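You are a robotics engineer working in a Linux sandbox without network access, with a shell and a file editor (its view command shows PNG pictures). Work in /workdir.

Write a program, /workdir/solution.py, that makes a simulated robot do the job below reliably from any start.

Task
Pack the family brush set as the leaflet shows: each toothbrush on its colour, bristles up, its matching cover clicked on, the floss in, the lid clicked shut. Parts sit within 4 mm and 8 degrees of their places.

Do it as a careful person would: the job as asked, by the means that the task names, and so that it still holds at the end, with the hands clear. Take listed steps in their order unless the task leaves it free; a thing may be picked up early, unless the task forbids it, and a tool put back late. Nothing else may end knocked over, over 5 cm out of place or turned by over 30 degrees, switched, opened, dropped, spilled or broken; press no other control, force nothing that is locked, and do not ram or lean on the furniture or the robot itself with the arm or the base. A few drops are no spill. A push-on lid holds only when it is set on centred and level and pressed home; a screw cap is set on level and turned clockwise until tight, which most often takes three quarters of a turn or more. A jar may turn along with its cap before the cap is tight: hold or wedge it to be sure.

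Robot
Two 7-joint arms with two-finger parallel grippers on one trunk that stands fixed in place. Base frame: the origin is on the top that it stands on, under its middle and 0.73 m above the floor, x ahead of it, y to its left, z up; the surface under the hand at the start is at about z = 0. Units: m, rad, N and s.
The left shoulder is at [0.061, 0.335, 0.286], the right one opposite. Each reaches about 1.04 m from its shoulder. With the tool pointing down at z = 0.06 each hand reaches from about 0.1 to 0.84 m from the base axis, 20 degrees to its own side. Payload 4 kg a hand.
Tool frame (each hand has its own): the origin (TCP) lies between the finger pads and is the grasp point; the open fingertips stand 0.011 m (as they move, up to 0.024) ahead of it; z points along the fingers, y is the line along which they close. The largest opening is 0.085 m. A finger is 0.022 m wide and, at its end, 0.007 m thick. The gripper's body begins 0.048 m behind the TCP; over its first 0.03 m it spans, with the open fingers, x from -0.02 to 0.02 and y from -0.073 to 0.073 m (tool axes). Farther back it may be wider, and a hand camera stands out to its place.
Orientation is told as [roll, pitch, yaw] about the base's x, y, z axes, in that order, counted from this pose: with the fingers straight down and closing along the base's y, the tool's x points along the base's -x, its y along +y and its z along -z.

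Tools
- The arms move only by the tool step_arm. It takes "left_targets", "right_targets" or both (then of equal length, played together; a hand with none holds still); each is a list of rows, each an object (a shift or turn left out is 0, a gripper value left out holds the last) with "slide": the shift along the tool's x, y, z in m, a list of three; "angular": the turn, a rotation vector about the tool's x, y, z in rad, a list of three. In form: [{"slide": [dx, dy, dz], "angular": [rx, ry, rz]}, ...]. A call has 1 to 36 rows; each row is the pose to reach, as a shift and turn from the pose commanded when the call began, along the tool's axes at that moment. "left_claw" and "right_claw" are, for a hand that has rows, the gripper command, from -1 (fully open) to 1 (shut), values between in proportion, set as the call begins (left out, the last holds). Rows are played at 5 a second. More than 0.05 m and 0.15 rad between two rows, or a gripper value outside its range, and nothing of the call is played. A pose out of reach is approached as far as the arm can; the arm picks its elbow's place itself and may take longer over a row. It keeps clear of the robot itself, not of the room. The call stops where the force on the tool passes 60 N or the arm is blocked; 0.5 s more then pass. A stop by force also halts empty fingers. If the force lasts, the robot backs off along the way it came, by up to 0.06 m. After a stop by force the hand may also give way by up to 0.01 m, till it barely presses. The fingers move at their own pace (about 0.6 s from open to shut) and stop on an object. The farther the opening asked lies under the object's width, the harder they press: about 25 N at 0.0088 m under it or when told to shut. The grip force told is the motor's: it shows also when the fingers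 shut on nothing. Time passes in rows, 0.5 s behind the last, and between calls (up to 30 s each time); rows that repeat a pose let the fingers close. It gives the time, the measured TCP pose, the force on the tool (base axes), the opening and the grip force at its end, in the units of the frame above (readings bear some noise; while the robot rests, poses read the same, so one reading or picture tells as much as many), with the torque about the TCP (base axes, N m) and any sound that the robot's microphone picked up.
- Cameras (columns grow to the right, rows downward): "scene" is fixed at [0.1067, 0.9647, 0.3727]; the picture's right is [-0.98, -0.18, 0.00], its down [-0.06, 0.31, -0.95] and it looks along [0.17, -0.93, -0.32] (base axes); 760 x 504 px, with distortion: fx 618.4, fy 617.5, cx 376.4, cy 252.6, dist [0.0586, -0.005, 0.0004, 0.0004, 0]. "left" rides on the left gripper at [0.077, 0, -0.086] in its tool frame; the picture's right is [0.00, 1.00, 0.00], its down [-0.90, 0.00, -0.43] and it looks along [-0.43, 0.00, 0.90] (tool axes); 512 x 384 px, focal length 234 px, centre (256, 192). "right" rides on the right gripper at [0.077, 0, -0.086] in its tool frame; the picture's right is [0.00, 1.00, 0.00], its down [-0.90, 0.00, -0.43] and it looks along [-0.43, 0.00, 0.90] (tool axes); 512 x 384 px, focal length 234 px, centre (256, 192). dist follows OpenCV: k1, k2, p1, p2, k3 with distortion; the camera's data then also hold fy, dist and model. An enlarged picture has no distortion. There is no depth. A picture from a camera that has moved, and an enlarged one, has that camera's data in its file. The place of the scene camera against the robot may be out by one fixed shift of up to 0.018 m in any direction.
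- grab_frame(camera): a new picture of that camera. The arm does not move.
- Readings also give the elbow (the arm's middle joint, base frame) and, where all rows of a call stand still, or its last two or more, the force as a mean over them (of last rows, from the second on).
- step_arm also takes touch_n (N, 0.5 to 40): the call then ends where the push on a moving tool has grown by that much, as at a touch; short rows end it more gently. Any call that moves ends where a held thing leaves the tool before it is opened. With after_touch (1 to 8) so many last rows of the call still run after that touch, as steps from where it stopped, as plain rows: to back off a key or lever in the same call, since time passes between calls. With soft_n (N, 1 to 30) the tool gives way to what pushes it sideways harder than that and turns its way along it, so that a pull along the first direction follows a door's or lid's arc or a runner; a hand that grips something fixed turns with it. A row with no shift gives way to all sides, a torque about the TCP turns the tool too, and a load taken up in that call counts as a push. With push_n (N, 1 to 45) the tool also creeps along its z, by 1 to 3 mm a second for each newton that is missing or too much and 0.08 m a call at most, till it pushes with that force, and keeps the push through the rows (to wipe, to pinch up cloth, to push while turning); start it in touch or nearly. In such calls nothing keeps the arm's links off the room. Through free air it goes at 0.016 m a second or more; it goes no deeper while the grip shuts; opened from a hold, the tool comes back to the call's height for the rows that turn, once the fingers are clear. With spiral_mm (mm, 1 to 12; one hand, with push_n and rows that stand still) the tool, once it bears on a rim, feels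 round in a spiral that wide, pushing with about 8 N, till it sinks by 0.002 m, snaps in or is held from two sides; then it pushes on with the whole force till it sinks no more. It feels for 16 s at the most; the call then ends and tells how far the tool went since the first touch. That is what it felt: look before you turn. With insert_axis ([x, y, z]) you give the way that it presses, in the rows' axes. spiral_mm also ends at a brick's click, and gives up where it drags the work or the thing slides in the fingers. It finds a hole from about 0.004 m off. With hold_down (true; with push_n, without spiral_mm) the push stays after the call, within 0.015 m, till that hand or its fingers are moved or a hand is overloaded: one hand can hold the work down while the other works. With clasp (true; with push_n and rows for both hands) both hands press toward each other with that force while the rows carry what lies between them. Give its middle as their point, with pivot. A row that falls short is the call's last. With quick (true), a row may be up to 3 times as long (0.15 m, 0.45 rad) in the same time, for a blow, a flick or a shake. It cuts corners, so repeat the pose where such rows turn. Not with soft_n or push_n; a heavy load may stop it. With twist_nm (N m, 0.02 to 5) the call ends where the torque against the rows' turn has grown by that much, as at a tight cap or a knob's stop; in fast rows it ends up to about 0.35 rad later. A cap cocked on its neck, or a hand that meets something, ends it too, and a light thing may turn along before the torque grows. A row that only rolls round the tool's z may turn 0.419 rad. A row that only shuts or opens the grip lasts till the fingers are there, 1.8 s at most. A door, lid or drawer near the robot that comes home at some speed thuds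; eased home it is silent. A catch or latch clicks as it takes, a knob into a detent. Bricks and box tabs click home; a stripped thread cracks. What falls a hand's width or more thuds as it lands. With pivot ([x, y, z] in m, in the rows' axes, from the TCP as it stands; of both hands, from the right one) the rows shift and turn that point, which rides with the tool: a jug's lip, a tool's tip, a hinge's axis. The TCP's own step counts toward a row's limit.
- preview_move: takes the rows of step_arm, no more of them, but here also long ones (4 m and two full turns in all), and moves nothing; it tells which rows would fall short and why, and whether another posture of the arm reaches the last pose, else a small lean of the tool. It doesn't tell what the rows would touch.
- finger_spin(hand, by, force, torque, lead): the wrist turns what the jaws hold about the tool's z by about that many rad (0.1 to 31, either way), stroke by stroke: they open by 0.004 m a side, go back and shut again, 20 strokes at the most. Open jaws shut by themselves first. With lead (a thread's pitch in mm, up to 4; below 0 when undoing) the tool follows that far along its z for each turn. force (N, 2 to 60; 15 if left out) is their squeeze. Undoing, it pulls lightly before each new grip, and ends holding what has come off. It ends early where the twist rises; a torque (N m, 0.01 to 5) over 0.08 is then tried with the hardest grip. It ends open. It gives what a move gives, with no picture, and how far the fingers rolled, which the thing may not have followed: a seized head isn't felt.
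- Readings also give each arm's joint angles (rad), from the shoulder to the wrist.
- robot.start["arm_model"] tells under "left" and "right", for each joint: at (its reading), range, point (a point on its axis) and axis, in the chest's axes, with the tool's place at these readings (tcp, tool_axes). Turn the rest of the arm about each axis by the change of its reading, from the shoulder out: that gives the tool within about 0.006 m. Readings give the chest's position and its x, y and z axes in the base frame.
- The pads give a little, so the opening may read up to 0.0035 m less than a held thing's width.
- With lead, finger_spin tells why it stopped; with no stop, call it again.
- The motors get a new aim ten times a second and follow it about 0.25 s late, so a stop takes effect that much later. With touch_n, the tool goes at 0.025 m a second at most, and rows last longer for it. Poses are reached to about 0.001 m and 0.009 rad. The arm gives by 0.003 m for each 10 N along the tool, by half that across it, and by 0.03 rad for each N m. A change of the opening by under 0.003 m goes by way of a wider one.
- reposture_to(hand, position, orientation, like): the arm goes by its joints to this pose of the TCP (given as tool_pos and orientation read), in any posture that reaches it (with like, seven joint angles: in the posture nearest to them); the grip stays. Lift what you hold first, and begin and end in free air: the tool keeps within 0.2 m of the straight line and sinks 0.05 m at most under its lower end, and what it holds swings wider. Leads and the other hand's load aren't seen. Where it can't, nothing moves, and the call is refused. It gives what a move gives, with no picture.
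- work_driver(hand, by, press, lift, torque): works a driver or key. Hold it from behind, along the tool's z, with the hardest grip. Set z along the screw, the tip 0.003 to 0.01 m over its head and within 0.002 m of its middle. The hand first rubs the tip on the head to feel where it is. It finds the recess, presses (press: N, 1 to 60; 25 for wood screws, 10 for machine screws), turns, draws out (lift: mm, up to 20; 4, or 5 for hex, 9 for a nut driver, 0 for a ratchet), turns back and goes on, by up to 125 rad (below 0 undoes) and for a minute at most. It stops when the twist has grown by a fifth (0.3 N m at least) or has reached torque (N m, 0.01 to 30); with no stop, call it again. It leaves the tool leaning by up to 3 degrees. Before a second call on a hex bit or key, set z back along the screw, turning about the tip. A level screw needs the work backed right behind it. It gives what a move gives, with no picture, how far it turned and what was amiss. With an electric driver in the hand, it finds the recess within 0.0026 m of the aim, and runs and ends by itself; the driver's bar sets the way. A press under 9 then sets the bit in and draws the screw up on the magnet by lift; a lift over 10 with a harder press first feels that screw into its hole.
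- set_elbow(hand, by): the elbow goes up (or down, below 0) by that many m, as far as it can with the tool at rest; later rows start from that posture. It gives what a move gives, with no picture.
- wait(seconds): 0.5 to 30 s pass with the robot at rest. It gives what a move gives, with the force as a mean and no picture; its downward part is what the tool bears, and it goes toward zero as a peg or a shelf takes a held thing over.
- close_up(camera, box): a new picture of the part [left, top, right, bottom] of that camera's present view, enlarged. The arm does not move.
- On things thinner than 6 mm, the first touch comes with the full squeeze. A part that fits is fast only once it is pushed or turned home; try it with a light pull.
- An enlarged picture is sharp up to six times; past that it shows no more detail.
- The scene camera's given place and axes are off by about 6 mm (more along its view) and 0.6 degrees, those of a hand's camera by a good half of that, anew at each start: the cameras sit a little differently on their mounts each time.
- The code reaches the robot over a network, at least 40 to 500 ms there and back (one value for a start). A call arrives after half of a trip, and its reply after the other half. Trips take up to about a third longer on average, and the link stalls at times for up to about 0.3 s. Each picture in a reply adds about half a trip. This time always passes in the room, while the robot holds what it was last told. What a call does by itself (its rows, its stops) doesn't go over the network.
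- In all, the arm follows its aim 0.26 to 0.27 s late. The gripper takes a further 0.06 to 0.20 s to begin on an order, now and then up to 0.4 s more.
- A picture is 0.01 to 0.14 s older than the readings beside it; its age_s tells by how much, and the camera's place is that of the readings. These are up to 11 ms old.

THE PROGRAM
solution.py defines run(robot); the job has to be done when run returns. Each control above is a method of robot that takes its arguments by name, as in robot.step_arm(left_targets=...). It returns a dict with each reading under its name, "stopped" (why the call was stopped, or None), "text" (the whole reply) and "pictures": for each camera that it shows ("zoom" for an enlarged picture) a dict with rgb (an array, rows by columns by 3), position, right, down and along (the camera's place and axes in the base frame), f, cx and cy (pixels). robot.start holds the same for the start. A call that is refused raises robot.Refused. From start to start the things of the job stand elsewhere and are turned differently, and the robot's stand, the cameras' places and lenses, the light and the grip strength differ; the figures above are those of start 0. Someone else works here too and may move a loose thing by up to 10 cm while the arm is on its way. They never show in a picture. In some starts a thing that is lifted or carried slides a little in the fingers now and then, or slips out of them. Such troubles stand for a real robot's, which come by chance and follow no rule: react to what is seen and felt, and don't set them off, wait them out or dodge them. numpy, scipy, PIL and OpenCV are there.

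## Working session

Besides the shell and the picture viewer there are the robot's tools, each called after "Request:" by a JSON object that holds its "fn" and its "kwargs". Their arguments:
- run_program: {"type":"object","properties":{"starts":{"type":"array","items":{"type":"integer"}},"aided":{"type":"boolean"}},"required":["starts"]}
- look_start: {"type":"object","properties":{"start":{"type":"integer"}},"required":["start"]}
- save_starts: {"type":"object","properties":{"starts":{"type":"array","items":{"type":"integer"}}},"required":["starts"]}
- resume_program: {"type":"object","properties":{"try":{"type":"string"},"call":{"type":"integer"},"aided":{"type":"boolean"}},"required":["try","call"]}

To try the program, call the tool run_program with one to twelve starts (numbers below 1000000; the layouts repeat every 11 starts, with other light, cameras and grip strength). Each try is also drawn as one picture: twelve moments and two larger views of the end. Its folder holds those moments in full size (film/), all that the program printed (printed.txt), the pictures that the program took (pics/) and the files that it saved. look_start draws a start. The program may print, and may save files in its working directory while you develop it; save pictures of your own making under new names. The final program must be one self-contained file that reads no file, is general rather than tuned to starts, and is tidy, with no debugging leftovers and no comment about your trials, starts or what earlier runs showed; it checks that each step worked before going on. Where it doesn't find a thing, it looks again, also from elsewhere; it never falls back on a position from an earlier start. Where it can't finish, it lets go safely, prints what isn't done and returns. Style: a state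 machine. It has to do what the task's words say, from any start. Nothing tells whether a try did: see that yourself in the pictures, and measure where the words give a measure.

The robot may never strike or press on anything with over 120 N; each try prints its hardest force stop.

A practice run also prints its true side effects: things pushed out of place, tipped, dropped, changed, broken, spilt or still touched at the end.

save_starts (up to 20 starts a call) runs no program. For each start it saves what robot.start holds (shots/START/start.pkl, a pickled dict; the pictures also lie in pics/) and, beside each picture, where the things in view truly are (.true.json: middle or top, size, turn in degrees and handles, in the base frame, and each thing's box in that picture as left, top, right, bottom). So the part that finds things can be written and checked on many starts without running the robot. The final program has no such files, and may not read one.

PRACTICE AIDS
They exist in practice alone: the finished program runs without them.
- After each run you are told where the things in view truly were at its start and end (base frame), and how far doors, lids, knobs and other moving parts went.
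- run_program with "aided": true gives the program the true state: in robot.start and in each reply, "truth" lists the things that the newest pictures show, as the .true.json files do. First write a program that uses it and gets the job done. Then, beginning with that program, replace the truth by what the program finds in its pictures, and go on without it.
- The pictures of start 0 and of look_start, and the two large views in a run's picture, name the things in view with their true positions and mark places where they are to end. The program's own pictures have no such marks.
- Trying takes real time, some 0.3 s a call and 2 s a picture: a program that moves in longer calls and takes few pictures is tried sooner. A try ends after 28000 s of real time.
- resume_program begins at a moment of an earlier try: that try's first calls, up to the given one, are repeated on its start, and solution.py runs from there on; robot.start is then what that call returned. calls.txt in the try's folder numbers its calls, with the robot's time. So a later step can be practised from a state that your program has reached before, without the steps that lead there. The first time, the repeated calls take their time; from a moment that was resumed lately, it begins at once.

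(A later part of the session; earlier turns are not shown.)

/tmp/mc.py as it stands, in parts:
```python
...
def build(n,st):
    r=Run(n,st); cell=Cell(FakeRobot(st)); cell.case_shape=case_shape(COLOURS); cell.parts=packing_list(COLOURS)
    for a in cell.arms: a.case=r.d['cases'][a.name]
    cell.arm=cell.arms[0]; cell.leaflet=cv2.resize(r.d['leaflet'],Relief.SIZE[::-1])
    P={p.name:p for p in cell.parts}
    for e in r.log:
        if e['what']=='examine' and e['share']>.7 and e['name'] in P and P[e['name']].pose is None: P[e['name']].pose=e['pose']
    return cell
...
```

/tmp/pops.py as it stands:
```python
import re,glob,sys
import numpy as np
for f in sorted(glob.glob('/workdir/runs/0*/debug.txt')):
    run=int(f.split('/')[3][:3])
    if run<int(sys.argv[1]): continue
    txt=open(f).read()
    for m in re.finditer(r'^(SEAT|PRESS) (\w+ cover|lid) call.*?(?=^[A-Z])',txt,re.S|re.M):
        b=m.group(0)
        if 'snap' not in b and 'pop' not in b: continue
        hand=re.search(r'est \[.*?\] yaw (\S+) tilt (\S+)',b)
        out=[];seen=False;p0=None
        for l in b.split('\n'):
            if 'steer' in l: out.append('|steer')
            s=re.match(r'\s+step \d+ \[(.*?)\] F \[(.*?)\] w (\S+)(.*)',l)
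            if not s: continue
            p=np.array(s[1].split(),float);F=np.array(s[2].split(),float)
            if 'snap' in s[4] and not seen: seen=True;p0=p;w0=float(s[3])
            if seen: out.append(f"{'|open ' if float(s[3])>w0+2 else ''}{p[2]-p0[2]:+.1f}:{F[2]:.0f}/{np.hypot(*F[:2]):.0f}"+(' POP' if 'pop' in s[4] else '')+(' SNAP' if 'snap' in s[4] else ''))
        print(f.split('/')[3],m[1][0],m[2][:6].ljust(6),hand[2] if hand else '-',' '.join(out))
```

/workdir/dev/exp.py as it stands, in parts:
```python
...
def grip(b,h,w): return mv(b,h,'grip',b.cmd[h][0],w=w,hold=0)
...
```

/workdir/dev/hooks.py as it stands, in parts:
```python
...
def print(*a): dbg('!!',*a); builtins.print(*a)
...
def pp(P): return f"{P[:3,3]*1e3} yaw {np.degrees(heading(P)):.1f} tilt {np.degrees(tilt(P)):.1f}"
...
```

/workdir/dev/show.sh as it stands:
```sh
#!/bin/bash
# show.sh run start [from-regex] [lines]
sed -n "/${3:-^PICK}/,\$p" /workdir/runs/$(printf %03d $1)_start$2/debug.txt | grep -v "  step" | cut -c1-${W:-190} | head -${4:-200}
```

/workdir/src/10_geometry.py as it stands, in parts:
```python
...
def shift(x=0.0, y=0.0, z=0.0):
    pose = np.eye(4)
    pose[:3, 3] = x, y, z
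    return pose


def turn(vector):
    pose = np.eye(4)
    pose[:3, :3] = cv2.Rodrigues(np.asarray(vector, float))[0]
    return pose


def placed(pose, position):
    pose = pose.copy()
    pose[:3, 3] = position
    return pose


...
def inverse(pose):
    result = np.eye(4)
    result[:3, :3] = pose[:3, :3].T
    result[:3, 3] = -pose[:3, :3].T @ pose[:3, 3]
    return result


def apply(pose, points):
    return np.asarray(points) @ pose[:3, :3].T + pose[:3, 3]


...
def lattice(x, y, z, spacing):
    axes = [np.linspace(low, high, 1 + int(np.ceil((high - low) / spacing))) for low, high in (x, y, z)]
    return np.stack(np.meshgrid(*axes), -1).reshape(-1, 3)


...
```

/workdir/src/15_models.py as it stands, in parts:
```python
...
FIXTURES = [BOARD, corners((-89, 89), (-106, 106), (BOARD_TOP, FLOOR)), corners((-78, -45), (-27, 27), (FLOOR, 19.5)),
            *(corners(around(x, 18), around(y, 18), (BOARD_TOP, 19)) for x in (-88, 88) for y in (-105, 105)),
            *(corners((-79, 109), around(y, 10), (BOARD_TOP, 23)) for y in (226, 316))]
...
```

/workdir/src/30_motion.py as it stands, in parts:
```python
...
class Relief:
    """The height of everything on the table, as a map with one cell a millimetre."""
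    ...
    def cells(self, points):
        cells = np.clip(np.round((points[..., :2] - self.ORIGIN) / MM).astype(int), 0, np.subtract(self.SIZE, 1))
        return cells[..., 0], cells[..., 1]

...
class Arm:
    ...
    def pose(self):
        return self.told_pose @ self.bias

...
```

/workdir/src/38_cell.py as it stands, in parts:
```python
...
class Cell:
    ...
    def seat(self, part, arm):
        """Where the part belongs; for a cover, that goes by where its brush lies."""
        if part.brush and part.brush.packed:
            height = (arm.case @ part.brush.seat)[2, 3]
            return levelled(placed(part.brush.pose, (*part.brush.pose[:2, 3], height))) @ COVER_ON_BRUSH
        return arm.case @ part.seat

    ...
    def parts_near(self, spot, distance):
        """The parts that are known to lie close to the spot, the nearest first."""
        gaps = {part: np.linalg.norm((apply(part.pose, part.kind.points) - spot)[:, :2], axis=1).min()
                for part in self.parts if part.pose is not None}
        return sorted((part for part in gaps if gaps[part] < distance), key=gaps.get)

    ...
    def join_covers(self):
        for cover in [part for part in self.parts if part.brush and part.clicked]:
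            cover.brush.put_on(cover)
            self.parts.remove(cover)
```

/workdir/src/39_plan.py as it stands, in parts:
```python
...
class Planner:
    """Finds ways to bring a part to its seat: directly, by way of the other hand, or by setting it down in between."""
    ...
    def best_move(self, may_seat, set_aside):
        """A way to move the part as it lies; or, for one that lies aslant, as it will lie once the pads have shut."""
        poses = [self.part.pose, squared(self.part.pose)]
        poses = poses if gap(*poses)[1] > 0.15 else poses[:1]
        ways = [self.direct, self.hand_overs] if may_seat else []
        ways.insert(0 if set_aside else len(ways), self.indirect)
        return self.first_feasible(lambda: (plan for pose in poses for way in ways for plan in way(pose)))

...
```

```bash
cd /workdir && cat /tmp/mc.py; echo ------; cat /tmp/mc4.py; nproc; W=200 dev/show.sh 35 73 'SEAT orange cover' 60
```

```text
from lib import *
import multiprocessing as mp
cv2.setNumThreads(1)
Cell.can_reach=lambda *a: True
class FakeRobot:
    def __init__(s,st): s.start=pickle.load(open(f'/workdir/shots/{st%11}/start.pkl','rb'))
def build(n,st):
    r=Run(n,st); cell=Cell(FakeRobot(st)); cell.case_shape=case_shape(COLOURS); cell.parts=packing_list(COLOURS)
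    for a in cell.arms: a.case=r.d['cases'][a.name]
    cell.arm=cell.arms[0]; cell.leaflet=cv2.resize(r.d['leaflet'],Relief.SIZE[::-1])
    P={p.name:p for p in cell.parts}
    for e in r.log:
        if e['what']=='examine' and e['share']>.7 and e['name'] in P and P[e['name']].pose is None: P[e['name']].pose=e['pose']
    return cell
def chain(cell,part):
    out=[]
    for hop in range(6):
        plan=Planner(cell,part).best_move(True,False)
        if plan is None: return out+['NONE']
        out.append(f'{plan.cost:.1f}')
        if plan.seats or plan.onward: return out
        T=plan.target; up=np.argmax(abs(T[2,:3])); v=T[:3,up]*np.sign(T[2,up]); part.pose=Planner(cell,part).resting(placed(turn(swing(v,Z))@T,T[:3,3]))
    return out+['NONE']
def job(a):
    st,seed=a; rng=np.random.default_rng(seed); cell=build(28,st); k=int(rng.integers(4,9)); part=cell.parts[k]
    for p in cell.parts[:k]: p.pose=cell.arm.case@p.seat; p.packed=True
    rel=cell.relief(part); box=part.kind.solids[0]; foot=lattice(*zip(box.min(0)-.001,box.max(0)+.001),.003)
    for i in range(500):
        s=rng.random(); spot=s*part.pose[:3,3]+(1-s)*(cell.arm.case@part.seat)[:3,3]+rng.normal(size=3)*.035
        roll=rng.choice([0,90,180,270]); pose=shift(*spot[:2])@turn(rng.uniform(0,6.28)*Z)@turn(np.radians(roll)*X)
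        h=rel.height[rel.cells(apply(pose,foot))]
        if np.ptp(h)<.001 and h.max()<.015: break
    else: return
    part.pose=raised(pose,h.max()-apply(pose,box)[:,2].min()); where=pp(inverse(cell.arm.case)@part.pose); t=time.time()
    c=chain(cell,part)
    return st,seed,part.name,where,c,round(time.time()-t,1)
if __name__=='__main__':
    jobs=[(st,100*st+i) for st in (23,26,27,28,29,30) for i in range(int(sys.argv[1]))]
    res=[r for r in mp.Pool().map(job,jobs,1) if r]
    for r in res:
        if 'NONE' in r[4] or r[5]>15: print(*r)
    print(len(res),sum('NONE' in r[4] for r in res),np.bincount([len(r[4]) for r in res]))
------
exec(open('/tmp/mc.py').read().split("if __name__")[0])
def job2(st,seed):
    rng=np.random.default_rng(seed); cell=build(28,st); k=int(rng.integers(4,9)); part=cell.parts[k]
    for p in cell.parts[:k]: p.pose=cell.arm.case@p.seat; p.packed=True
    case=cell.arm.case
    solids=[apply(case,s) for s in FIXTURES+[p.points for p in cell.case_shape]]+[apply(p.pose,pc.points) for p in cell.parts[:k] for pc in p.shape]
    rel=Relief(solids,0); box=part.kind.solids[0]; pts=lattice(*zip(box.min(0),box.max(0)),.002)
    def height(P): 
        q=apply(P,pts); return P[2,3]+(rel.height[rel.cells(q)]-q[:,2]).max()
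    P=case@shift(rng.uniform(-.085,.085),rng.uniform(-.1,.06),0)@placed(turn(Rotation.random(random_state=seed).as_rotvec()),(0,0,0))
    h=height(P)
    for i in range(1500):
        s=np.r_[rng.normal(size=2)*.0007,0]; Q=placed(turn(rng.normal(size=3)*.05)@P,P[:3,3]+s); g=height(Q)
        if g<h-1e-5: P,h=Q,g
    part.pose=placed(P,(*P[:2,3],h)); D=inverse(case)@part.pose; where=pp(D)+f' xz {D[2,0]:.2f} yz {D[2,1]:.2f}'; t=time.time()
    plan=Planner(cell,part).best_move(True,False)
    print(st,seed,part.name,where,'NONE' if plan is None else f'{plan.cost:.1f} w {plan.grip.width*1e3:.0f} seats {plan.seats}',round(time.time()-t,1),flush=True)
for i in range(int(sys.argv[1]),int(sys.argv[2])): job2((23,26,27,28,29,30)[i%6],i)
2
SEAT orange cover call 423 t 497
!! Could not put it in its place and press it home (orange cover): stopped in row 17 (left hand): the held thing left the tool; the commanded pose is now the measured one
RECOVER orange cover call 425 t 501
VERIFY orange cover call 427 t 504
   verify orange brush pics [73, 74, 75] seat[-0.8 -0.3 -0.4] rot [0.  0.  0.1] share 0.87/404 
SEARCH orange cover call 437 t 510
   examine orange cover pics [76, 77, 78] [275.1 120.   23.9] yaw 81.7 tilt 97.6 share 0.85/213 
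   no plan 0 calls
MAKE_ROOM orange cover call 447 t 516
!! Could not make room for the hand (orange cover): no grip reaches it
RECOVER orange cover call 447 t 516
SEARCH orange cover call 449 t 521
   examine orange cover pics [79, 80, 81] [274.9 120.1  23.9] yaw 81.8 tilt 96.2 share 0.89/248 
   no plan 0 calls
MAKE_ROOM orange cover call 459 t 526
   plan left cost 3.1 grip [38.  0. 20.] z [0.0, 0.0, -1.0] x [-1.0, 0.0, 0.0] w 12 open 22 to [360.6 119.   16.6] yaw 90.0 tilt 0.0 (2 calls)
PICK blue brush call 461 t 526
   pick blue brush pics [82] [-0.   0.2 -0. ] rot [0. 0. 0.] share 0.86/207  bias [ 0.8 -0.1  0.1]
SET_ASIDE blue brush call 470 t 543
SEARCH blue brush call 475 t 551
   examine blue brush pics [83, 84, 85] [360.4 117.4  16.3] yaw 90.0 tilt 0.0 share 0.94/833 
   no plan 0 calls
MAKE_ROOM orange cover call 486 t 558
   plan left cost 3.5 grip [34.4  0.  21.4] z [0.15, 0.0, -0.99] x [-0.99, 0.0, -0.15] w 12 open 28 to [ 360.3 -161.    16.6] yaw 90.0 tilt 0.0 (2 calls)
PICK pink brush call 488 t 558
   pick pink brush pics [86] [-0.1  0.5  0. ] rot [-0.  0. -0.] share 0.91/175  bias [ 0.7 -0.  -0.3]
SET_ASIDE pink brush call 497 t 574
SEARCH pink brush call 502 t 583
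   examine pink brush pics [87, 88, 89] [ 360.  -161.3   16.4] yaw 89.9 tilt 0.0 share 0.95/837 
   plan left cost 3.1 grip [ -5.2 -19.3   0. ] z [0.26, 0.97, -0.0] x [-0.97, 0.26, -0.0] w 14 open 30 to [320.4 -41.   20.6] yaw 120.0 tilt 90.0 (2 calls)
PICK orange cover call 514 t 589
   pick orange cover pics [90] [-0.8 -0.2  1.7] rot [ 0.  -1.2 -0.1] share 0.79/82  bias [ 0.9 -0.2 -0.3]
SET_ASIDE orange cover call 523 t 609
SEARCH orange cover call 528 t 617
   examine orange cover pics [91, 92, 93] [321.2 -41.5  19.8] yaw -59.8 tilt 89.9 share 0.97/303 
   plan left cost 0.6 grip [ 5.  0. 20.] z [0.0, 0.0, -1.0] x [-1.0, 0.0, 0.0] w 12 open 28 SEAT (2 calls)
PICK pink brush call 540 t 623
   pick pink brush pics [94] [-0.1 -0.1  0. ] rot [-0.  0. -0.] share 0.93/314  bias [ 0.3 -0.1  0.2]
SEAT pink brush call 548 t 634
   in hand: chosen [-0.4  0.1  0.1] rot [-0.   0.1  0. ] ['0.88', '0.86', '0.85', '0.86'] slid [-0.3  0.1  0.5] rot [-0.   0.5  0. ] pic 95 est [260.8 118.5  57.5] yaw 89.7 tilt 0.1 
VERIFY pink brush call 562 t 652
   verify pink brush pics [96, 97, 98] seat[-0.6 -0.5  0.5] rot [ 0.  -0.  -0.4] share 0.82/539 
   plan left cost 0.6 grip [ 5.  0. 20.] z [0.0, 0.0, -1.0] x [-1.0, 0.0, 0.0] w 12 open 28 SEAT (2 calls)
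PICK blue brush call 575 t 661
   pick blue brush pics [99] [-0.1 -0.  -0. ] rot [0. 0. 0.] share 0.93/312  bias [ 0.6 -0.1  0. ]
SEAT blue brush call 583 t 672
   in hand: chosen [0.2 0.1 0.1] rot [0.  0.1 0.1] ['0.83', '0.84', '0.85', '0.84'] slid [0.4 0.1 0.7] rot [0.  0.7 0.1] pic 100 est [288.4 118.   56.3] yaw 90.4 tilt 0.5 
VERIFY blue brush call 597 t 687
   verify blue brush pics [101, 102, 103] seat[1.6 1.1 0. ] rot [ 0.   0.  -0.1] share 0.83/465 
   plan left cost 2.5 grip [ 0.  18.3 10.6] z [-0.0, -0.87, -0.5] x [-0.0, -0.5, 0.87] w 36 open 52 to [360.5  39.   21.5] yaw -0.0 tilt 28.0 (2 calls)
PICK orange cover call 609 t 695
   pick orange cover pics [104] [-0.1 -0.   0.3] rot [-0.   0.8  0. ] share 0.75/113  bias [ 0.2 -0.9 -0.7]
SET_ASIDE orange cover call 617 t 707
SEARCH orange cover call 622 t 716
   examine orange cover pics [105, 106, 107] [359.4  42.5  16.6] yaw 179.6 tilt 0.0 share 0.98/348 
   plan left cost 0.0 grip [ 0.   0.  25.1] z [0.0, 0.0, -1.0] x [-0.0, -1.0, 0.0] w 36 open 52 SEAT (2 calls)
PICK orange cover call 635 t 726
   pick orange cover pics [108] [-0.1  0.2 -0. ] rot [ 0.   0.  -0.1] share 1.00/111  bias [-1.2  0.1 -0. ]
SEAT orange cover call 645 t 743
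   look_at_brush orange brush pics [109] [-0.2 -0.1  0. ] rot [-0.   0.   0.1] share 0.93/164 
```

```bash
cd /workdir && cat > /tmp/mc6.py <<'E'
exec(open('/tmp/mc.py').read().split("if __name__")[0])
def scene(st,seed):
    rng=np.random.default_rng(seed); cell=build(28,st); k=int(rng.choice([4,5,6,7,4,5,6,7,8])); part=cell.parts[k]
    for p in cell.parts[:k]: p.pose=cell.arm.case@p.seat; p.packed=True; p.clicked=p.kind.clicks
    cell.join_covers()
    case=cell.arm.case
    solids=[apply(case,s) for s in FIXTURES+[p.points for p in cell.case_shape]]+[apply(p.pose,pc.points) for p in cell.parts if p.packed for pc in p.shape]
    rel=Relief(solids,0); box=part.kind.solids[0]; pts=lattice(*zip(box.min(0),box.max(0)),.002)
    def height(P): 
        q=apply(P,pts); return P[2,3]+(rel.height[rel.cells(q)]-q[:,2]).max()
    xy=np.clip(part.seat[:2,3]+rng.normal(size=2)*(.03,.04),(-.08,-.095),(.08,.095)) if seed%2 else rng.uniform((-.08,-.095),(.08,.095))
    P=case@shift(*xy,0)@placed(turn(Rotation.random(random_state=seed).as_rotvec()),(0,0,0))
    h=height(P)
    for i in range(1500):
        s=np.r_[rng.normal(size=2)*.0007,0]; Q=placed(turn(rng.normal(size=3)*.05)@P,P[:3,3]+s); g=height(Q)
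        if g<h-1e-5: P,h=Q,g
    part.pose=placed(P,(*P[:2,3],h)); return cell,part
def job2(st,seed):
    cell,part=scene(st,seed); D=inverse(cell.arm.case)@part.pose; where=pp(D)+f' xz {D[2,0]:.2f} yz {D[2,1]:.2f}'; t=time.time(); moved=[]
    while (plan:=Planner(cell,part).best_move(not moved,False)) is None and len(moved)<5:
        for n in cell.parts_near(part.pose[:3,3],.05):
            if n is not part and (pl:=Planner(cell,n).best_move(False,True)):
                n.pose=pl.target; n.packed=False; moved.append(n.name); break
        else: break
    print(st,seed,part.name,where,moved,'NONE' if plan is None else f'{plan.cost:.1f} w {plan.grip.width*1e3:.0f} seats {plan.seats}',round(time.time()-t,1),flush=True)
if __name__=='__main__':
    for i in range(int(sys.argv[1]),int(sys.argv[2])): job2((23,26,27,28,29,30)[i%6],i)
E
(./py /tmp/mc6.py 0 60 > /tmp/mc6a.txt 2>&1 & ./py /tmp/mc6.py 60 120 > /tmp/mc6b.txt 2>&1; wait); cat /tmp/mc6a.txt /tmp/mc6b.txt | wc -l; cat /tmp/mc6a.txt /tmp/mc6b.txt | grep -v "\[\] [0-9]"
```

```text
120
23 0 blue cover [-53.41 -77.39  20.31] yaw 70.6 tilt 0.3 xz -0.00 yz -0.00 ['covered orange brush'] 1.2 w 19 seats False 4.6
26 19 green cover [ 16.47 -64.83  23.02] yaw 95.7 tilt 90.0 xz -0.00 yz -1.00 ['green brush'] 4.0 w 36 seats False 2.7
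30 23 orange cover [-12.99 -75.97  23.03] yaw -87.7 tilt 89.8 xz -0.00 yz 1.00 ['orange brush', 'green brush'] 3.2 w 14 seats False 12.2
27 26 blue cover [-57.66 -82.66  20.32] yaw -174.8 tilt 179.8 xz -0.00 yz -0.00 ['covered orange brush'] NONE 3.3
30 47 orange cover [-11.04 -68.5   23.06] yaw -100.5 tilt 89.7 xz 0.00 yz 1.00 ['green brush'] 5.1 w 36 seats False 8.8
26 49 orange cover [ 18.21 -66.02  23.04] yaw 90.6 tilt 90.1 xz -0.00 yz -1.00 ['pink brush'] 4.6 w 36 seats False 3.0
27 56 blue cover [-71.03  79.95  23.06] yaw -97.7 tilt 90.4 xz 0.00 yz 1.00 ['covered orange brush'] NONE 3.3
28 63 orange cover [  34.97 -125.63   17.  ] yaw -85.0 tilt 179.8 xz 0.00 yz 0.00 ['green cover'] 5.6 w 19 seats False 17.5
29 64 orange cover [ 16.86 -75.41  23.03] yaw -91.1 tilt 89.8 xz 0.00 yz 1.00 ['green brush', 'pink brush'] 3.2 w 14 seats False 12.0
30 65 green cover [ 17.99 -49.33  23.04] yaw 87.5 tilt 89.7 xz -0.00 yz 1.00 ['pink brush', 'green brush'] 3.1 w 14 seats False 12.4
26 91 pink cover [ 47.88 -77.25  23.04] yaw 82.1 tilt 90.2 xz -0.00 yz 1.00 ['blue brush', 'pink brush'] 3.2 w 14 seats False 12.4
23 102 blue cover [16.57 39.78 23.08] yaw -95.3 tilt 89.5 xz 0.00 yz -1.00 ['covered green brush', 'covered pink brush'] 3.1 w 14 seats False 12.6
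26 115 green cover [-58.15 -76.8   20.27] yaw -102.6 tilt 0.0 xz -0.00 yz -0.00 ['covered orange brush'] 1.5 w 19 seats False 4.3
```

Request:
{"fn": "run_program", "kwargs": {"starts": [59,55,57], "aided": true}}

```text
start 59: the program ran to its end; ended at 963 s after 677 calls; force stops 0; side effects: none; picture: runs/036_start59/film.png
truly, at the start (base frame, m): blue toothbrush middle [0.265, 0.329, 0.026], turned -90.0 degrees; pink toothbrush middle [0.365, 0.329, 0.026], turned -90.0 degrees; green toothbrush middle [0.215, 0.329, 0.026], turned -90.0 degrees; orange toothbrush middle [0.315, 0.329, 0.026], turned -90.0 degrees; floss dispenser middle [0.413, 0.322, 0.019], turned -21.0 degrees; pink head cover middle [0.41, 0.134, 0.017], turned -144.0 degrees; green head cover middle [0.399, -0.046, 0.017], turned -47.0 degrees; orange head cover middle [0.428, 0.073, 0.017], turned -22.0 degrees; brush case lid middle [0.331, -0.205, 0.032], turned 104.0 degrees; slip printer middle [0.425, 0.84, 0.064], turned -90.0 degrees; brush set board middle [0.31, 0.07, 0.012], turned -90.0 degrees; brush case middle [0.275, 0.07, 0.019], turned -90.0 degrees; brush set leaflet middle [0.606, 0.052, 0.133], turned -91.0 degrees; blue plug middle [0.258, 0.772, 0.006], turned -90.0 degrees
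truly, at the end (base frame, m): blue toothbrush middle [0.337, 0.07, 0.026], turned -90.0 degrees; pink toothbrush middle [0.307, 0.069, 0.026], turned -91.0 degrees; green toothbrush middle [0.277, 0.069, 0.026], turned -90.0 degrees; orange toothbrush middle [0.247, 0.069, 0.026], turned -90.0 degrees; floss dispenser middle [0.214, 0.069, 0.023], turned -90.0 degrees; blue head cover middle [0.338, -0.006, 0.028], turned -91.0 degrees; pink head cover middle [0.307, -0.008, 0.029], turned 90.0 degrees; green head cover middle [0.277, -0.007, 0.028], turned 90.0 degrees; orange head cover middle [0.247, -0.008, 0.028], turned -90.0 degrees; brush case lid middle [0.275, 0.07, 0.036], turned 90.0 degrees; slip printer middle [0.425, 0.84, 0.064], turned -90.0 degrees
The set is packed and the lid has clicked shut.

start 55: the program ran to its end; ended at 789 s after 666 calls; force stops 0; side effects: none; picture: runs/036_start55/film.png
truly, at the start (base frame, m): blue toothbrush middle [0.265, 0.429, 0.026], turned -90.0 degrees; pink toothbrush middle [0.365, 0.429, 0.026], turned -90.0 degrees; green toothbrush middle [0.215, 0.429, 0.026], turned -90.0 degrees; orange toothbrush middle [0.315, 0.429, 0.026], turned -90.0 degrees; floss dispenser middle [0.433, 0.367, 0.019], turned -70.0 degrees; blue head cover middle [0.149, 0.122, 0.01], turned 140.0 degrees; pink head cover middle [0.456, 0.17, 0.015], turned 127.0 degrees; green head cover middle [0.417, 0.235, 0.017], turned 87.0 degrees; orange head cover middle [0.164, 0.023, 0.015], turned 177.0 degrees; brush case lid middle [0.345, -0.161, 0.032], turned 28.0 degrees; brush case middle [0.275, 0.17, 0.019], turned -90.0 degrees; brush set board middle [0.31, 0.17, 0.012], turned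 -90.0 degrees; brush set leaflet middle [0.606, 0.216, 0.133], turned -87.0 degrees; slip printer middle [0.425, 0.94, 0.064], turned -90.0 degrees; blue plug middle [0.258, 0.872, 0.006], turned -90.0 degrees
truly, at the end (base frame, m): blue toothbrush middle [0.338, 0.17, 0.026], turned -90.0 degrees; pink toothbrush middle [0.307, 0.171, 0.026], turned -90.0 degrees; green toothbrush middle [0.277, 0.171, 0.026], turned -90.0 degrees; orange toothbrush middle [0.248, 0.169, 0.026], turned -90.0 degrees; floss dispenser middle [0.213, 0.171, 0.023], turned -90.0 degrees; blue head cover middle [0.338, 0.093, 0.028], turned 91.0 degrees; pink head cover middle [0.307, 0.094, 0.028], turned 91.0 degrees; green head cover middle [0.277, 0.094, 0.028], turned 90.0 degrees; orange head cover middle [0.248, 0.092, 0.028], turned -90.0 degrees; brush case lid middle [0.275, 0.171, 0.036], turned 90.0 degrees
Could not take it (blue cover): the fingers closed to 0.0 mm
The set is packed and the lid has clicked shut.

start 57: the program ran to its end; ended at 936 s after 814 calls; force stops 0; side effects: none; picture: runs/036_start57/film.png
truly, at the start (base frame, m): blue toothbrush middle [0.265, 0.229, 0.026], turned -90.0 degrees; pink toothbrush middle [0.365, 0.229, 0.026], turned -90.0 degrees; green toothbrush middle [0.215, 0.229, 0.026], turned -90.0 degrees; orange toothbrush middle [0.315, 0.229, 0.026], turned -90.0 degrees; floss dispenser middle [0.47, 0.226, 0.015], turned 39.0 degrees; blue head cover middle [0.154, -0.023, 0.007], turned 69.0 degrees; green head cover middle [0.456, 0.048, 0.015], turned -33.0 degrees; orange head cover middle [0.447, -0.151, 0.017], turned 132.0 degrees; brush case lid middle [0.359, -0.33, 0.032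], turned 94.0 degrees; brush set board middle [0.31, -0.03, 0.012], turned -90.0 degrees; brush case middle [0.275, -0.03, 0.019], turned -90.0 degrees; brush set leaflet middle [0.612, -0.035, 0.133], turned -92.0 degrees; slip printer middle [0.425, 0.74, 0.064], turned -90.0 degrees; blue plug middle [0.258, 0.672, 0.006], turned -90.0 degrees
truly, at the end (base frame, m): blue toothbrush middle [0.339, -0.032, 0.026], turned -90.0 degrees; pink toothbrush middle [0.308, -0.032, 0.026], turned -90.0 degrees; green toothbrush middle [0.279, -0.03, 0.026], turned -91.0 degrees; orange toothbrush middle [0.249, -0.03, 0.026], turned -90.0 degrees; floss dispenser middle [0.215, -0.031, 0.023], turned -90.0 degrees; blue head cover middle [0.339, -0.109, 0.028], turned -90.0 degrees; pink head cover middle [0.309, -0.108, 0.029], turned -90.0 degrees; green head cover middle [0.278, -0.107, 0.028], turned 89.0 degrees; orange head cover middle [0.248, -0.107, 0.028], turned 90.0 degrees; brush case lid middle [0.276, -0.031, 0.036], turned -90.0 degrees; blue plug middle [0.258, 0.672, 0.006], turned -90.0 degrees; slip printer middle [0.425, 0.74, 0.064], turned -90.0 degrees
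Could not take it (blue cover): the fingers met something
The set is packed and the lid has clicked shut.
```

```bash
cd /workdir; python3 /tmp/pops.py 36; for s in 59 57; do echo == $s; sed -n '/^SEAT pink cover/,/^PICK/p' runs/036_start$s/debug.txt | cut -c1-200; done; grep -B8 -A3 '^!! Could' runs/036_start57/debug.txt | cut -c1-200
```

```text
036_start55 S orange 0.1 +0.0:8/1 SNAP +0.2:2/2 +1.1:-0/1 |steer |open +1.1:-1/1
036_start55 S green  0.5 +0.0:11/1 SNAP -0.1:1/1 |steer |open -0.1:0/1
036_start55 S pink c 2.3 +0.0:8/1 SNAP +0.2:1/1 |steer |open +0.1:1/1
036_start55 S blue c 0.1 +0.0:10/0 SNAP +0.4:1/0 |steer |open +0.4:1/1
036_start55 S lid    1.0 +0.0:14/1 SNAP +0.2:0/4 |open +0.1:-0/1
036_start57 S orange 0.3 +0.0:9/1 SNAP +0.2:3/0 +0.4:1/1 |steer |open +0.3:0/1
036_start57 S green  0.4 +0.0:10/1 SNAP +1.0:-0/1 |steer |open +1.0:0/1
036_start57 S pink c 0.1 +0.0:9/1 SNAP +0.8:-0/0 |steer +1.4:1/0 POP |open +1.0:0/1 SNAP
036_start57 S blue c 0.1 +0.0:9/0 SNAP +0.5:1/1 |steer |open +0.4:0/0
036_start57 S lid    0.2 +0.0:16/3 SNAP +0.2:-1/1 |open +0.9:-0/1
036_start59 S orange 0.3 +0.0:10/2 SNAP +0.2:1/1 |steer |open -0.7:-1/1
036_start59 S green  0.3 +0.0:11/2 SNAP +0.7:3/1 +0.9:0/3 |steer |open +0.9:-0/0
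036_start59 S pink c 0.4 +0.0:11/1 SNAP +1.6:1/1 POP |open +1.2:1/0 SNAP
036_start59 S blue c 0.4 +0.0:10/1 SNAP +0.2:2/1 +0.3:-0/2 |steer |open +0.2:-1/1
036_start59 S lid    0.3 +0.0:16/2 SNAP +0.1:0/1 |open +0.1:-1/0
== 59
SEAT pink cover call 420 t 609
   look_at_brush pink brush pics [81] [-0.3 -0.3  0. ] rot [-0.  0.  0.] share 0.86/170 
   in hand: chosen [-0.   0.2  0.1] rot [-0.  0. -0.] ['1.00', '1.00', '1.00', '1.00'] slid [-0.   0.2  0. ] rot [-0.6  0.  -0. ] pic 82 est [279.6  -6.5  57.6] yaw 89.8 tilt 0.4 TRUE [280.  -6.  58.]
      step feel [309.6  -6.7  55.4]
      step 428 [309.8  -7.6  56.1] F [0.3 0.5 1.2] w 35.8  
      step 429 [309.8  -7.5  55.9] F [-0.6 -0.6  1.8] w 35.8  
      step 430 [309.9  -7.5  55.8] F [ 0.8 -0.9  5. ] w 35.8  
      step 431 [310.2  -7.1  55.6] F [-1.3 -0.9  7.8] w 35.8  
      step 432 [310.4  -6.8  54.3] F [ 0.1 -1.3 10.6] w 35.8  snap
      step 433 [309.1  -7.5  55.9] F [-0.9  0.3  1.2] w 35.8  pop
      step 434 [309.8  -8.2  55.5] F [ 0.  -0.2  0.7] w 39.6  snap
VERIFY pink cover call 435 t 633
   verify covered pink brush pics [83, 84, 85] seat[-0.7  1.3  0.9] rot [-0.  -0.  -0.7] share 0.85/450 TRUE [307.  69.  26.] yaw -91.0 tilt 0
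PRESS covered orange brush call 445 t 642
   plan right cost 0.0 grip [-76.6   0.   32.1] z [0.0, 0.0, -1.0] x [1.0, -0.0, 0.0] w 0 open 0 to [247.9  68.7  25.8] yaw 90.0 tilt 0.0 (2 calls)
      step feel [247.7  -7.9  58.6]
      step 452 [248.   -7.8  58.6] F [-0.9 -0.7  0.6] w 0.0  
      step 453 [249.1  -7.   58.3] F [0.  0.5 1.6] w 0.0  
      step 454 [248.8  -7.1  58.2] F [1.4 0.5 5.7] w 0.0  
      step 455 [248.6  -7.1  58.1] F [ 0.6 -0.4  7.2] w 0.0  
      step 456 [248.3  -7.5  58.3] F [0.3 1.6 8.2] w 0.0  
      step 457 [248.2  -7.7  58.1] F [ 0.3  0.9 12.6] w 0.0  
      step 458 [248.2  -7.6  58.1] F [-0.1 -1.1 14.3] w 0.0  
      step 459 [248.   -7.3  57.9] F [ 1.2 -2.  19.6] w 0.0  
      step 460 [248.1  -7.1  57.9] F [-0.2 -1.5 21.4] w 0.0  
      step 461 [247.3  -8.4  58.3] F [0.9 0.4 3.4] w 0.0  
      step 462 [247.4  -9.4  58.4] F [1. 0. 0.] w 0.0  
VERIFY covered orange brush call 463 t 668
   verify covered orange brush pics [86, 87, 88] seat[-1.1  1.2 -0.1] rot [-0.   0.  -0.7] share 0.85/462 TRUE [247.  68.  26.] yaw -91.0 tilt 0
PRESS covered green brush call 473 t 676
   plan right cost 0.0 grip [-76.6   0.   32.1] z [0.0, 0.0, -1.0] x [1.0, -0.0, 0.0] w 0 open 0 to [277.9  68.7  25.8] yaw 90.0 tilt 0.0 (2 calls)
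      step feel [277.7  -7.1  58.7]
      step 480 [278.   -6.9  58.6] F [ 0.4 -0.3  0.7] w 0.1  
      step 481 [278.1  -6.6  58.5] F [0.6 0.4 3.5] w 0.1  
      step 482 [277.9  -6.6  58.4] F [ 1.5 -1.3  4.4] w 0.1  
      step 483 [277.8  -6.6  58.3] F [ 0.7 -0.6  6.5] w 0.1  
      step 484 [278.   -6.6  58.2] F [-0.3  1.6  8.2] w 0.1  
      step 485 [278.2  -6.5  58.1] F [-0.8  0.3 11.3] w 0.1  
      step 486 [278.7  -6.4  57.8] F [-1.6 -0.8 14.7] w 0.1  
      step 487 [278.7  -6.   57.8] F [-0.9 -1.4 17.5] w 0.1  
      step 488 [278.7  -5.7  57.8] F [ 0.4 -1.  20.1] w 0.1  
      step 489 [277.7  -6.7  58.3] F [0.6 0.4 3.2] w 0.1  
      step 490 [277.6  -6.8  58.3] F [0.4 0.6 2.1] w 0.1  
      step 491 [276.8  -7.3  58.6] F [ 0.8 -0.4  0.2] w 0.1  
VERIFY covered green brush call 492 t 702
   verify covered green brush pics [89, 90, 91] seat[-1.6  1.3 -0.6] rot [-0.  -0.  -0.7] share 0.86/409 TRUE [277.  68.  26.] yaw -91.0 tilt 0
   verify covered orange brush pics [89, 90, 91] seat[-0.8  1.5  0.3] rot [ 8.8  0.2 -1. ] share 0.90/454 TRUE [247.  69.  26.] yaw -91.0 tilt 0
SEARCH covered green brush call 502 t 711
   examine covered green brush pics [92, 93, 94] seat[-1.5  1.3 -0.3] rot [-0.  -0.  -0.9] share 0.84/433 TRUE [277.  68.  26.] yaw -91.0 tilt 0
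SEARCH covered orange brush call 512 t 721
   examine covered orange brush pics [95, 96, 97] seat[-1.   1.4  0.2] rot [-0.  -0.  -0.6] share 0.91/435 TRUE [247.  69.  26.] yaw -91.0 tilt 0
   plan left cost 0.9 grip [ 5.  0. 20.] z [0.0, 0.0, -1.0] x [-1.0, 0.0, 0.0] w 12 open 28 SEAT (4 calls)
PICK covered green brush call 526 t 744
== 57
SEAT pink cover call 496 t 572
   look_at_brush pink brush pics [93] [ 0.2 -0.   0. ] rot [-0.   0.   0.1] share 0.85/159 
   in hand: chosen [-0.1  0.3  0.1] rot [-0.  0. -0.] ['1.00', '1.00', '1.00', '1.00'] slid [-0.1  0.2  0.4] rot [-0.8  0.  -0. ] pic 94 est [ 284.1 -108.3   55.9] yaw 90.3 tilt 0.1 TRUE [ 284. -108. 
      step feel [ 308.2 -108.7   53.8]
      step 506 [ 310.  -110.5   54.4] F [-0.4  0.1 -0.3] w 35.9 stopped in row 9 (right hand): 
      step 507 [ 310.1 -110.5   54.4] F [-0.7 -1.2  0.4] w 35.9  
      step 508 [ 310.  -110.3   53.9] F [-1.   0.4  4.1] w 35.9  
      step 509 [ 310.1 -110.5   53.9] F [-0.9  2.   5.3] w 35.9  
      step 510 [ 309.7 -109.9   52.7] F [ 0.5 -0.9  8.6] w 35.9  snap
      step 511 [ 309.  -109.8   53.5] F [ 0.1  0.1 -0.4] w 35.9  
      step steer [ 308.  -107.6   53.5]
      step 512 [ 308.1 -107.3   54.1] F [ 0.  -0.1  1.2] w 35.9  pop
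      step 513 [ 308.1 -107.3   53.7] F [-0.9 -0.7  0.4] w 40.4  snap
VERIFY pink cover call 514 t 597
   verify covered pink brush pics [95, 96, 97] seat[-0.6  0.4  0.2] rot [0.  0.  0.5] share 0.95/427 TRUE [308. -31.  26.] yaw -89.0 tilt 0
PRESS covered orange brush call 525 t 605
   plan right cost 0.0 grip [-76.6   0.   32.1] z [0.0, 0.0, -1.0] x [-1.0, 0.0, 0.0] w 0 open 0 to [248. -31.  26.] yaw 89.9 tilt 0.0 (2 calls)
      step feel [ 248.3 -108.    59.2]
      step 532 [ 247.9 -108.    60.1] F [-0.6  1.1 -0.8] w 0.0  
      step 533 [ 249.  -108.1   58.9] F [0.5 0.4 0.2] w 0.0  
      step 534 [ 248.6 -107.    58.4] F [ 0.8 -0.6  3.4] w 0.0  
      step 535 [ 248.7 -107.1   58.3] F [-0.8  0.4  5.5] w 0.0  
      step 536 [ 248.6 -107.1   58.1] F [0.1 0.  8.7] w 0.0  
      step 537 [ 248.7 -107.2   57.9] F [-0.2  0.3 13.3] w 0.0  
      step 538 [ 248.9 -107.3   57.6] F [-0.1 -0.1 17.3] w 0.0  
      step 539 [ 249.1 -107.6   57.5] F [-1.   1.7 19.8] w 0.0  
      step 540 [ 249.3 -108.    57.8] F [-0.7  0.7 22. ] w 0.0  
      step 541 [ 246.5 -110.2   58.7] F [0.2 1.  0.3] w 0.0  
VERIFY covered orange brush call 542 t 624
   verify covered orange brush pics [98, 99, 100] seat[-3.2  0.6 -0. ] rot [ 0.   0.  -0.4] share 0.89/399 TRUE [248. -34.  26.] yaw -90.0 tilt 0
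SEARCH covered orange brush call 552 t 630
   examine covered orange brush pics [101, 102, 103] seat[-3.4  0.5 -0.6] rot [ 0.   0.  -0.4] share 0.89/460 TRUE [248. -34.  26.] yaw -90.0 tilt 0
   plan left cost 0.9 grip [ 5.  0. 20.] z [0.0, 0.0, -1.0] x [-1.0, 0.0, 0.0] w 12 open 28 SEAT (4 calls)
PICK covered orange brush call 566 t 646
      step 621 [ 275.1 -106.7   58.5] F [ 0.5 -0.4  0.4] w 0.0  
VERIFY covered green brush call 622 t 705
   verify covered green brush pics [109, 110, 111] seat[ 0.8  0.1 -0.2] rot [ 0.   0.  -0.9] share 0.93/425 TRUE [278. -30.  26.] yaw -91.0 tilt 0
   plan left cost 1.4 grip [ 0.  -6.  18.6] z [0.0, 0.0, -1.0] x [-0.0, 1.0, 0.0] w 36 open 52 to [410.6  10.5  17.6] yaw 0.0 tilt 0.0 (2 calls)
PICK blue cover call 634 t 711
   pick blue cover pics [112] [-0.8  0.2 -0. ] rot [-0.  -0.   0.1] share 0.93/111 TRUE [154. -23.   7.] yaw 69.0 tilt 0 bias [-0.4 -0.7  0. ]
      step feel [148.8 -21.2  25.6]
      step 640 [149.1 -22.9  30.1] F [-0.6 -0.6  1.5] w 52.1 stopped in row 7 (left hand):  
!! Could not take it (blue cover): the fingers met something
RECOVER blue cover call 640 t 721
      step 641 [149.3 -22.6  30.1] F [ 0.3  0.5 -0.2] w 56.1  
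SEARCH blue cover call 642 t 724
```

```bash
cd /workdir && cat > /tmp/wind.py <<'E'
import glob,re,numpy as np,collections
np.set_printoptions(precision=2,suppress=True,linewidth=200)
G=np.array([.15,.15,.4]); R=collections.defaultdict(list)
for f in sorted(glob.glob('/workdir/runs/03[2356]_start*/debug.txt')):
    for blk in re.split(r'\n(?=[A-Z_]{4,} )',open(f).read()):
        head=blk.split('\n')[0]
        if not head.startswith(('SEAT','PRESS')) or '!!' in blk or 'step feel' not in blk: continue
        kind=head.split()[0]+' '+next(k for k in('covered','cover','brush','floss','lid') if k in head)
        body=blk.split('step feel')[1].split('step steer')[0]
        S=[(np.array(p.split(),float),np.array(F.split(),float),float(w),rest) for p,F,w,rest in re.findall(r'step \d+ \[(.*?)\] F \[(.*?)\] w ([\d.]+)(.*)',body)]
        S=[s for s in S if abs(s[2]-S[0][2])<2]
        lim=6 if kind.split()[1] in('brush','floss') else 20
        end=next((i for i,s in enumerate(S) if s[1][2]>=lim or 'snap' in s[3] or 'click' in s[3]),None)
        if end is None or end==len(S)-1: continue
        spot=S[0][0][:2]; wp=sum((0.4*(spot-s[0][:2]) for s in S[:end]),np.zeros(2)); wf=sum((G[:2]*(s[1][:2]-np.clip(s[1][:2],-1,1)) for s in S[:end]),np.zeros(2))
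        R[kind].append((*wp,*wf,*(S[end][0][:2]-spot),*(S[-1][0][:2]-spot),S[-1][0][2]-S[end][0][2],S[end][1][2],S[end+1][1][2],S[end+1][0][2]-S[end][0][2],'pop' in blk))
for k,A in R.items():
    A=np.array(A); rms=lambda B: np.sqrt((B**2).sum(1).mean()).round(2)
    w=(A[:,:2]+A[:,2:4]); sl=(w*A[:,6:8]).sum()/(w*w).sum()
    print(k,len(A),'wound pos',rms(A[:,:2]),'force',rms(A[:,2:4]),'| at peak',rms(A[:,4:6]),'after ease',rms(A[:,6:8]),'slope',sl.round(2),'resid',rms(A[:,6:8]-sl*w),'| rise',np.percentile(A[:,8],[10,50,90,100]),'F peak',A[:,9].mean().round(1),'F after 1st ease',np.percentile(A[:,10],[10,50,90]),'pops',A[:,-1].sum())
A=np.array(R['SEAT cover']); print(A[A[:,-1]>0])
E
python3 /tmp/wind.py
```

```text
SEAT brush 138 wound pos 0.55 force 0.24 | at peak 0.5 after ease 0.78 slope 0.02 resid 0.78 | rise [0.   0.2  0.93 2.3 ] F peak 7.9 F after 1st ease [-0.4   0.8   2.83] pops 0.0
SEAT cover 129 wound pos 0.74 force 0.08 | at peak 0.56 after ease 0.93 slope 0.71 resid 0.75 | rise [0.1 0.4 1.1 1.8] F peak 9.9 F after 1st ease [0.3 1.6 3.9] pops 10.0
SEAT floss 32 wound pos 0.44 force 0.19 | at peak 0.51 after ease 0.66 slope -0.25 resid 0.65 | rise [0.11 0.3  1.   2.2 ] F peak 7.6 F after 1st ease [0.01 0.95 3.3 ] pops 0.0
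SEAT lid 32 wound pos 0.88 force 0.43 | at peak 0.46 after ease 0.98 slope 0.53 resid 0.77 | rise [0.   0.1  0.29 1.2 ] F peak 14.9 F after 1st ease [-2.39  0.3   4.27] pops 0.0
PRESS covered 22 wound pos 2.37 force 0.2 | at peak 1.16 after ease 2.13 slope 0.79 resid 0.84 | rise [0.7  0.9  1.66 1.9 ] F peak 21.1 F after 1st ease [0.34 3.8  7.77] pops 0.0
PRESS cover 5 wound pos 0.99 force 0.05 | at peak 0.89 after ease 0.99 slope 0.44 resid 0.89 | rise [0.36 0.6  1.8  2.  ] F peak 10.6 F after 1st ease [1.1  3.1  4.86] pops 0.0
[[-0.12  0.2   0.    0.    0.4  -0.2   0.5   1.3   0.2  11.8   1.2   0.2   1.  ]
 [-0.32  0.56  0.    0.13  0.2  -0.6  -0.7   2.    1.5  10.2   3.1   0.2   1.  ]
 [-0.44  1.32 -0.06  0.    0.3  -0.9  -0.5   1.2   0.6   8.5   4.8   0.3   1.  ]
 [-0.52  0.88 -0.02  0.12  0.6  -0.2   0.5   0.9   0.3  12.3   0.6   0.3   1.  ]
 [-0.72  0.36  0.06 -0.05  0.5  -0.2  -1.    1.    1.8  11.1   1.8   0.4   1.  ]
 [-1.48  0.48  0.    0.    0.9  -0.3  -0.1   0.5   0.5  10.4   3.1   0.3   1.  ]
 [-0.36  0.4   0.03 -0.05  0.1   0.1  -1.2   0.4   1.5  13.6   1.5   1.5   1.  ]
 [-0.12  0.28  0.    0.03  0.2  -0.8   0.1  -0.1   0.4   6.9   2.6   0.2   1.  ]
 [-0.08 -0.08  0.    0.12 -0.3   0.6  -1.    0.7   0.8   8.6  -0.4   0.8   1.  ]
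 [-0.2  -0.28 -0.05  0.    0.6   0.8  -0.7   0.1   1.6  10.6   1.2   1.6   1.  ]]
```

```bash
cd /workdir; ls; ls src keep dev; wc -l src/*; cat build
```

```text
__pycache__
build
dev
keep
pics
py
runs
shots
solution.py
src
start0
dev:
base.py
ed.py
exp.py
exp2.py
geo.py
hooks.py
inject_drop.py
inject_lid.py
inject_trap.py
inject_weak.py
kin.py
lib.py
mont.py
only.py
show.sh

keep:
final_1.py
src_a
src_b
src_c
src_d

src:
10_geometry.py
15_models.py
20_vision.py
30_motion.py
35_parts.py
38_cell.py
39_plan.py
40_job.py
  144 src/10_geometry.py
  106 src/15_models.py
  347 src/20_vision.py
  298 src/30_motion.py
  180 src/35_parts.py
  239 src/38_cell.py
  165 src/39_plan.py
  355 src/40_job.py
 1834 total
#!/bin/sh
cd /workdir; if [ "$1" = final ]; then cat src/* > solution.py; else cat src/* dev/hooks.py > solution.py; fi; python -m pyflakes solution.py 2>/dev/null; python -m py_compile solution.py
```

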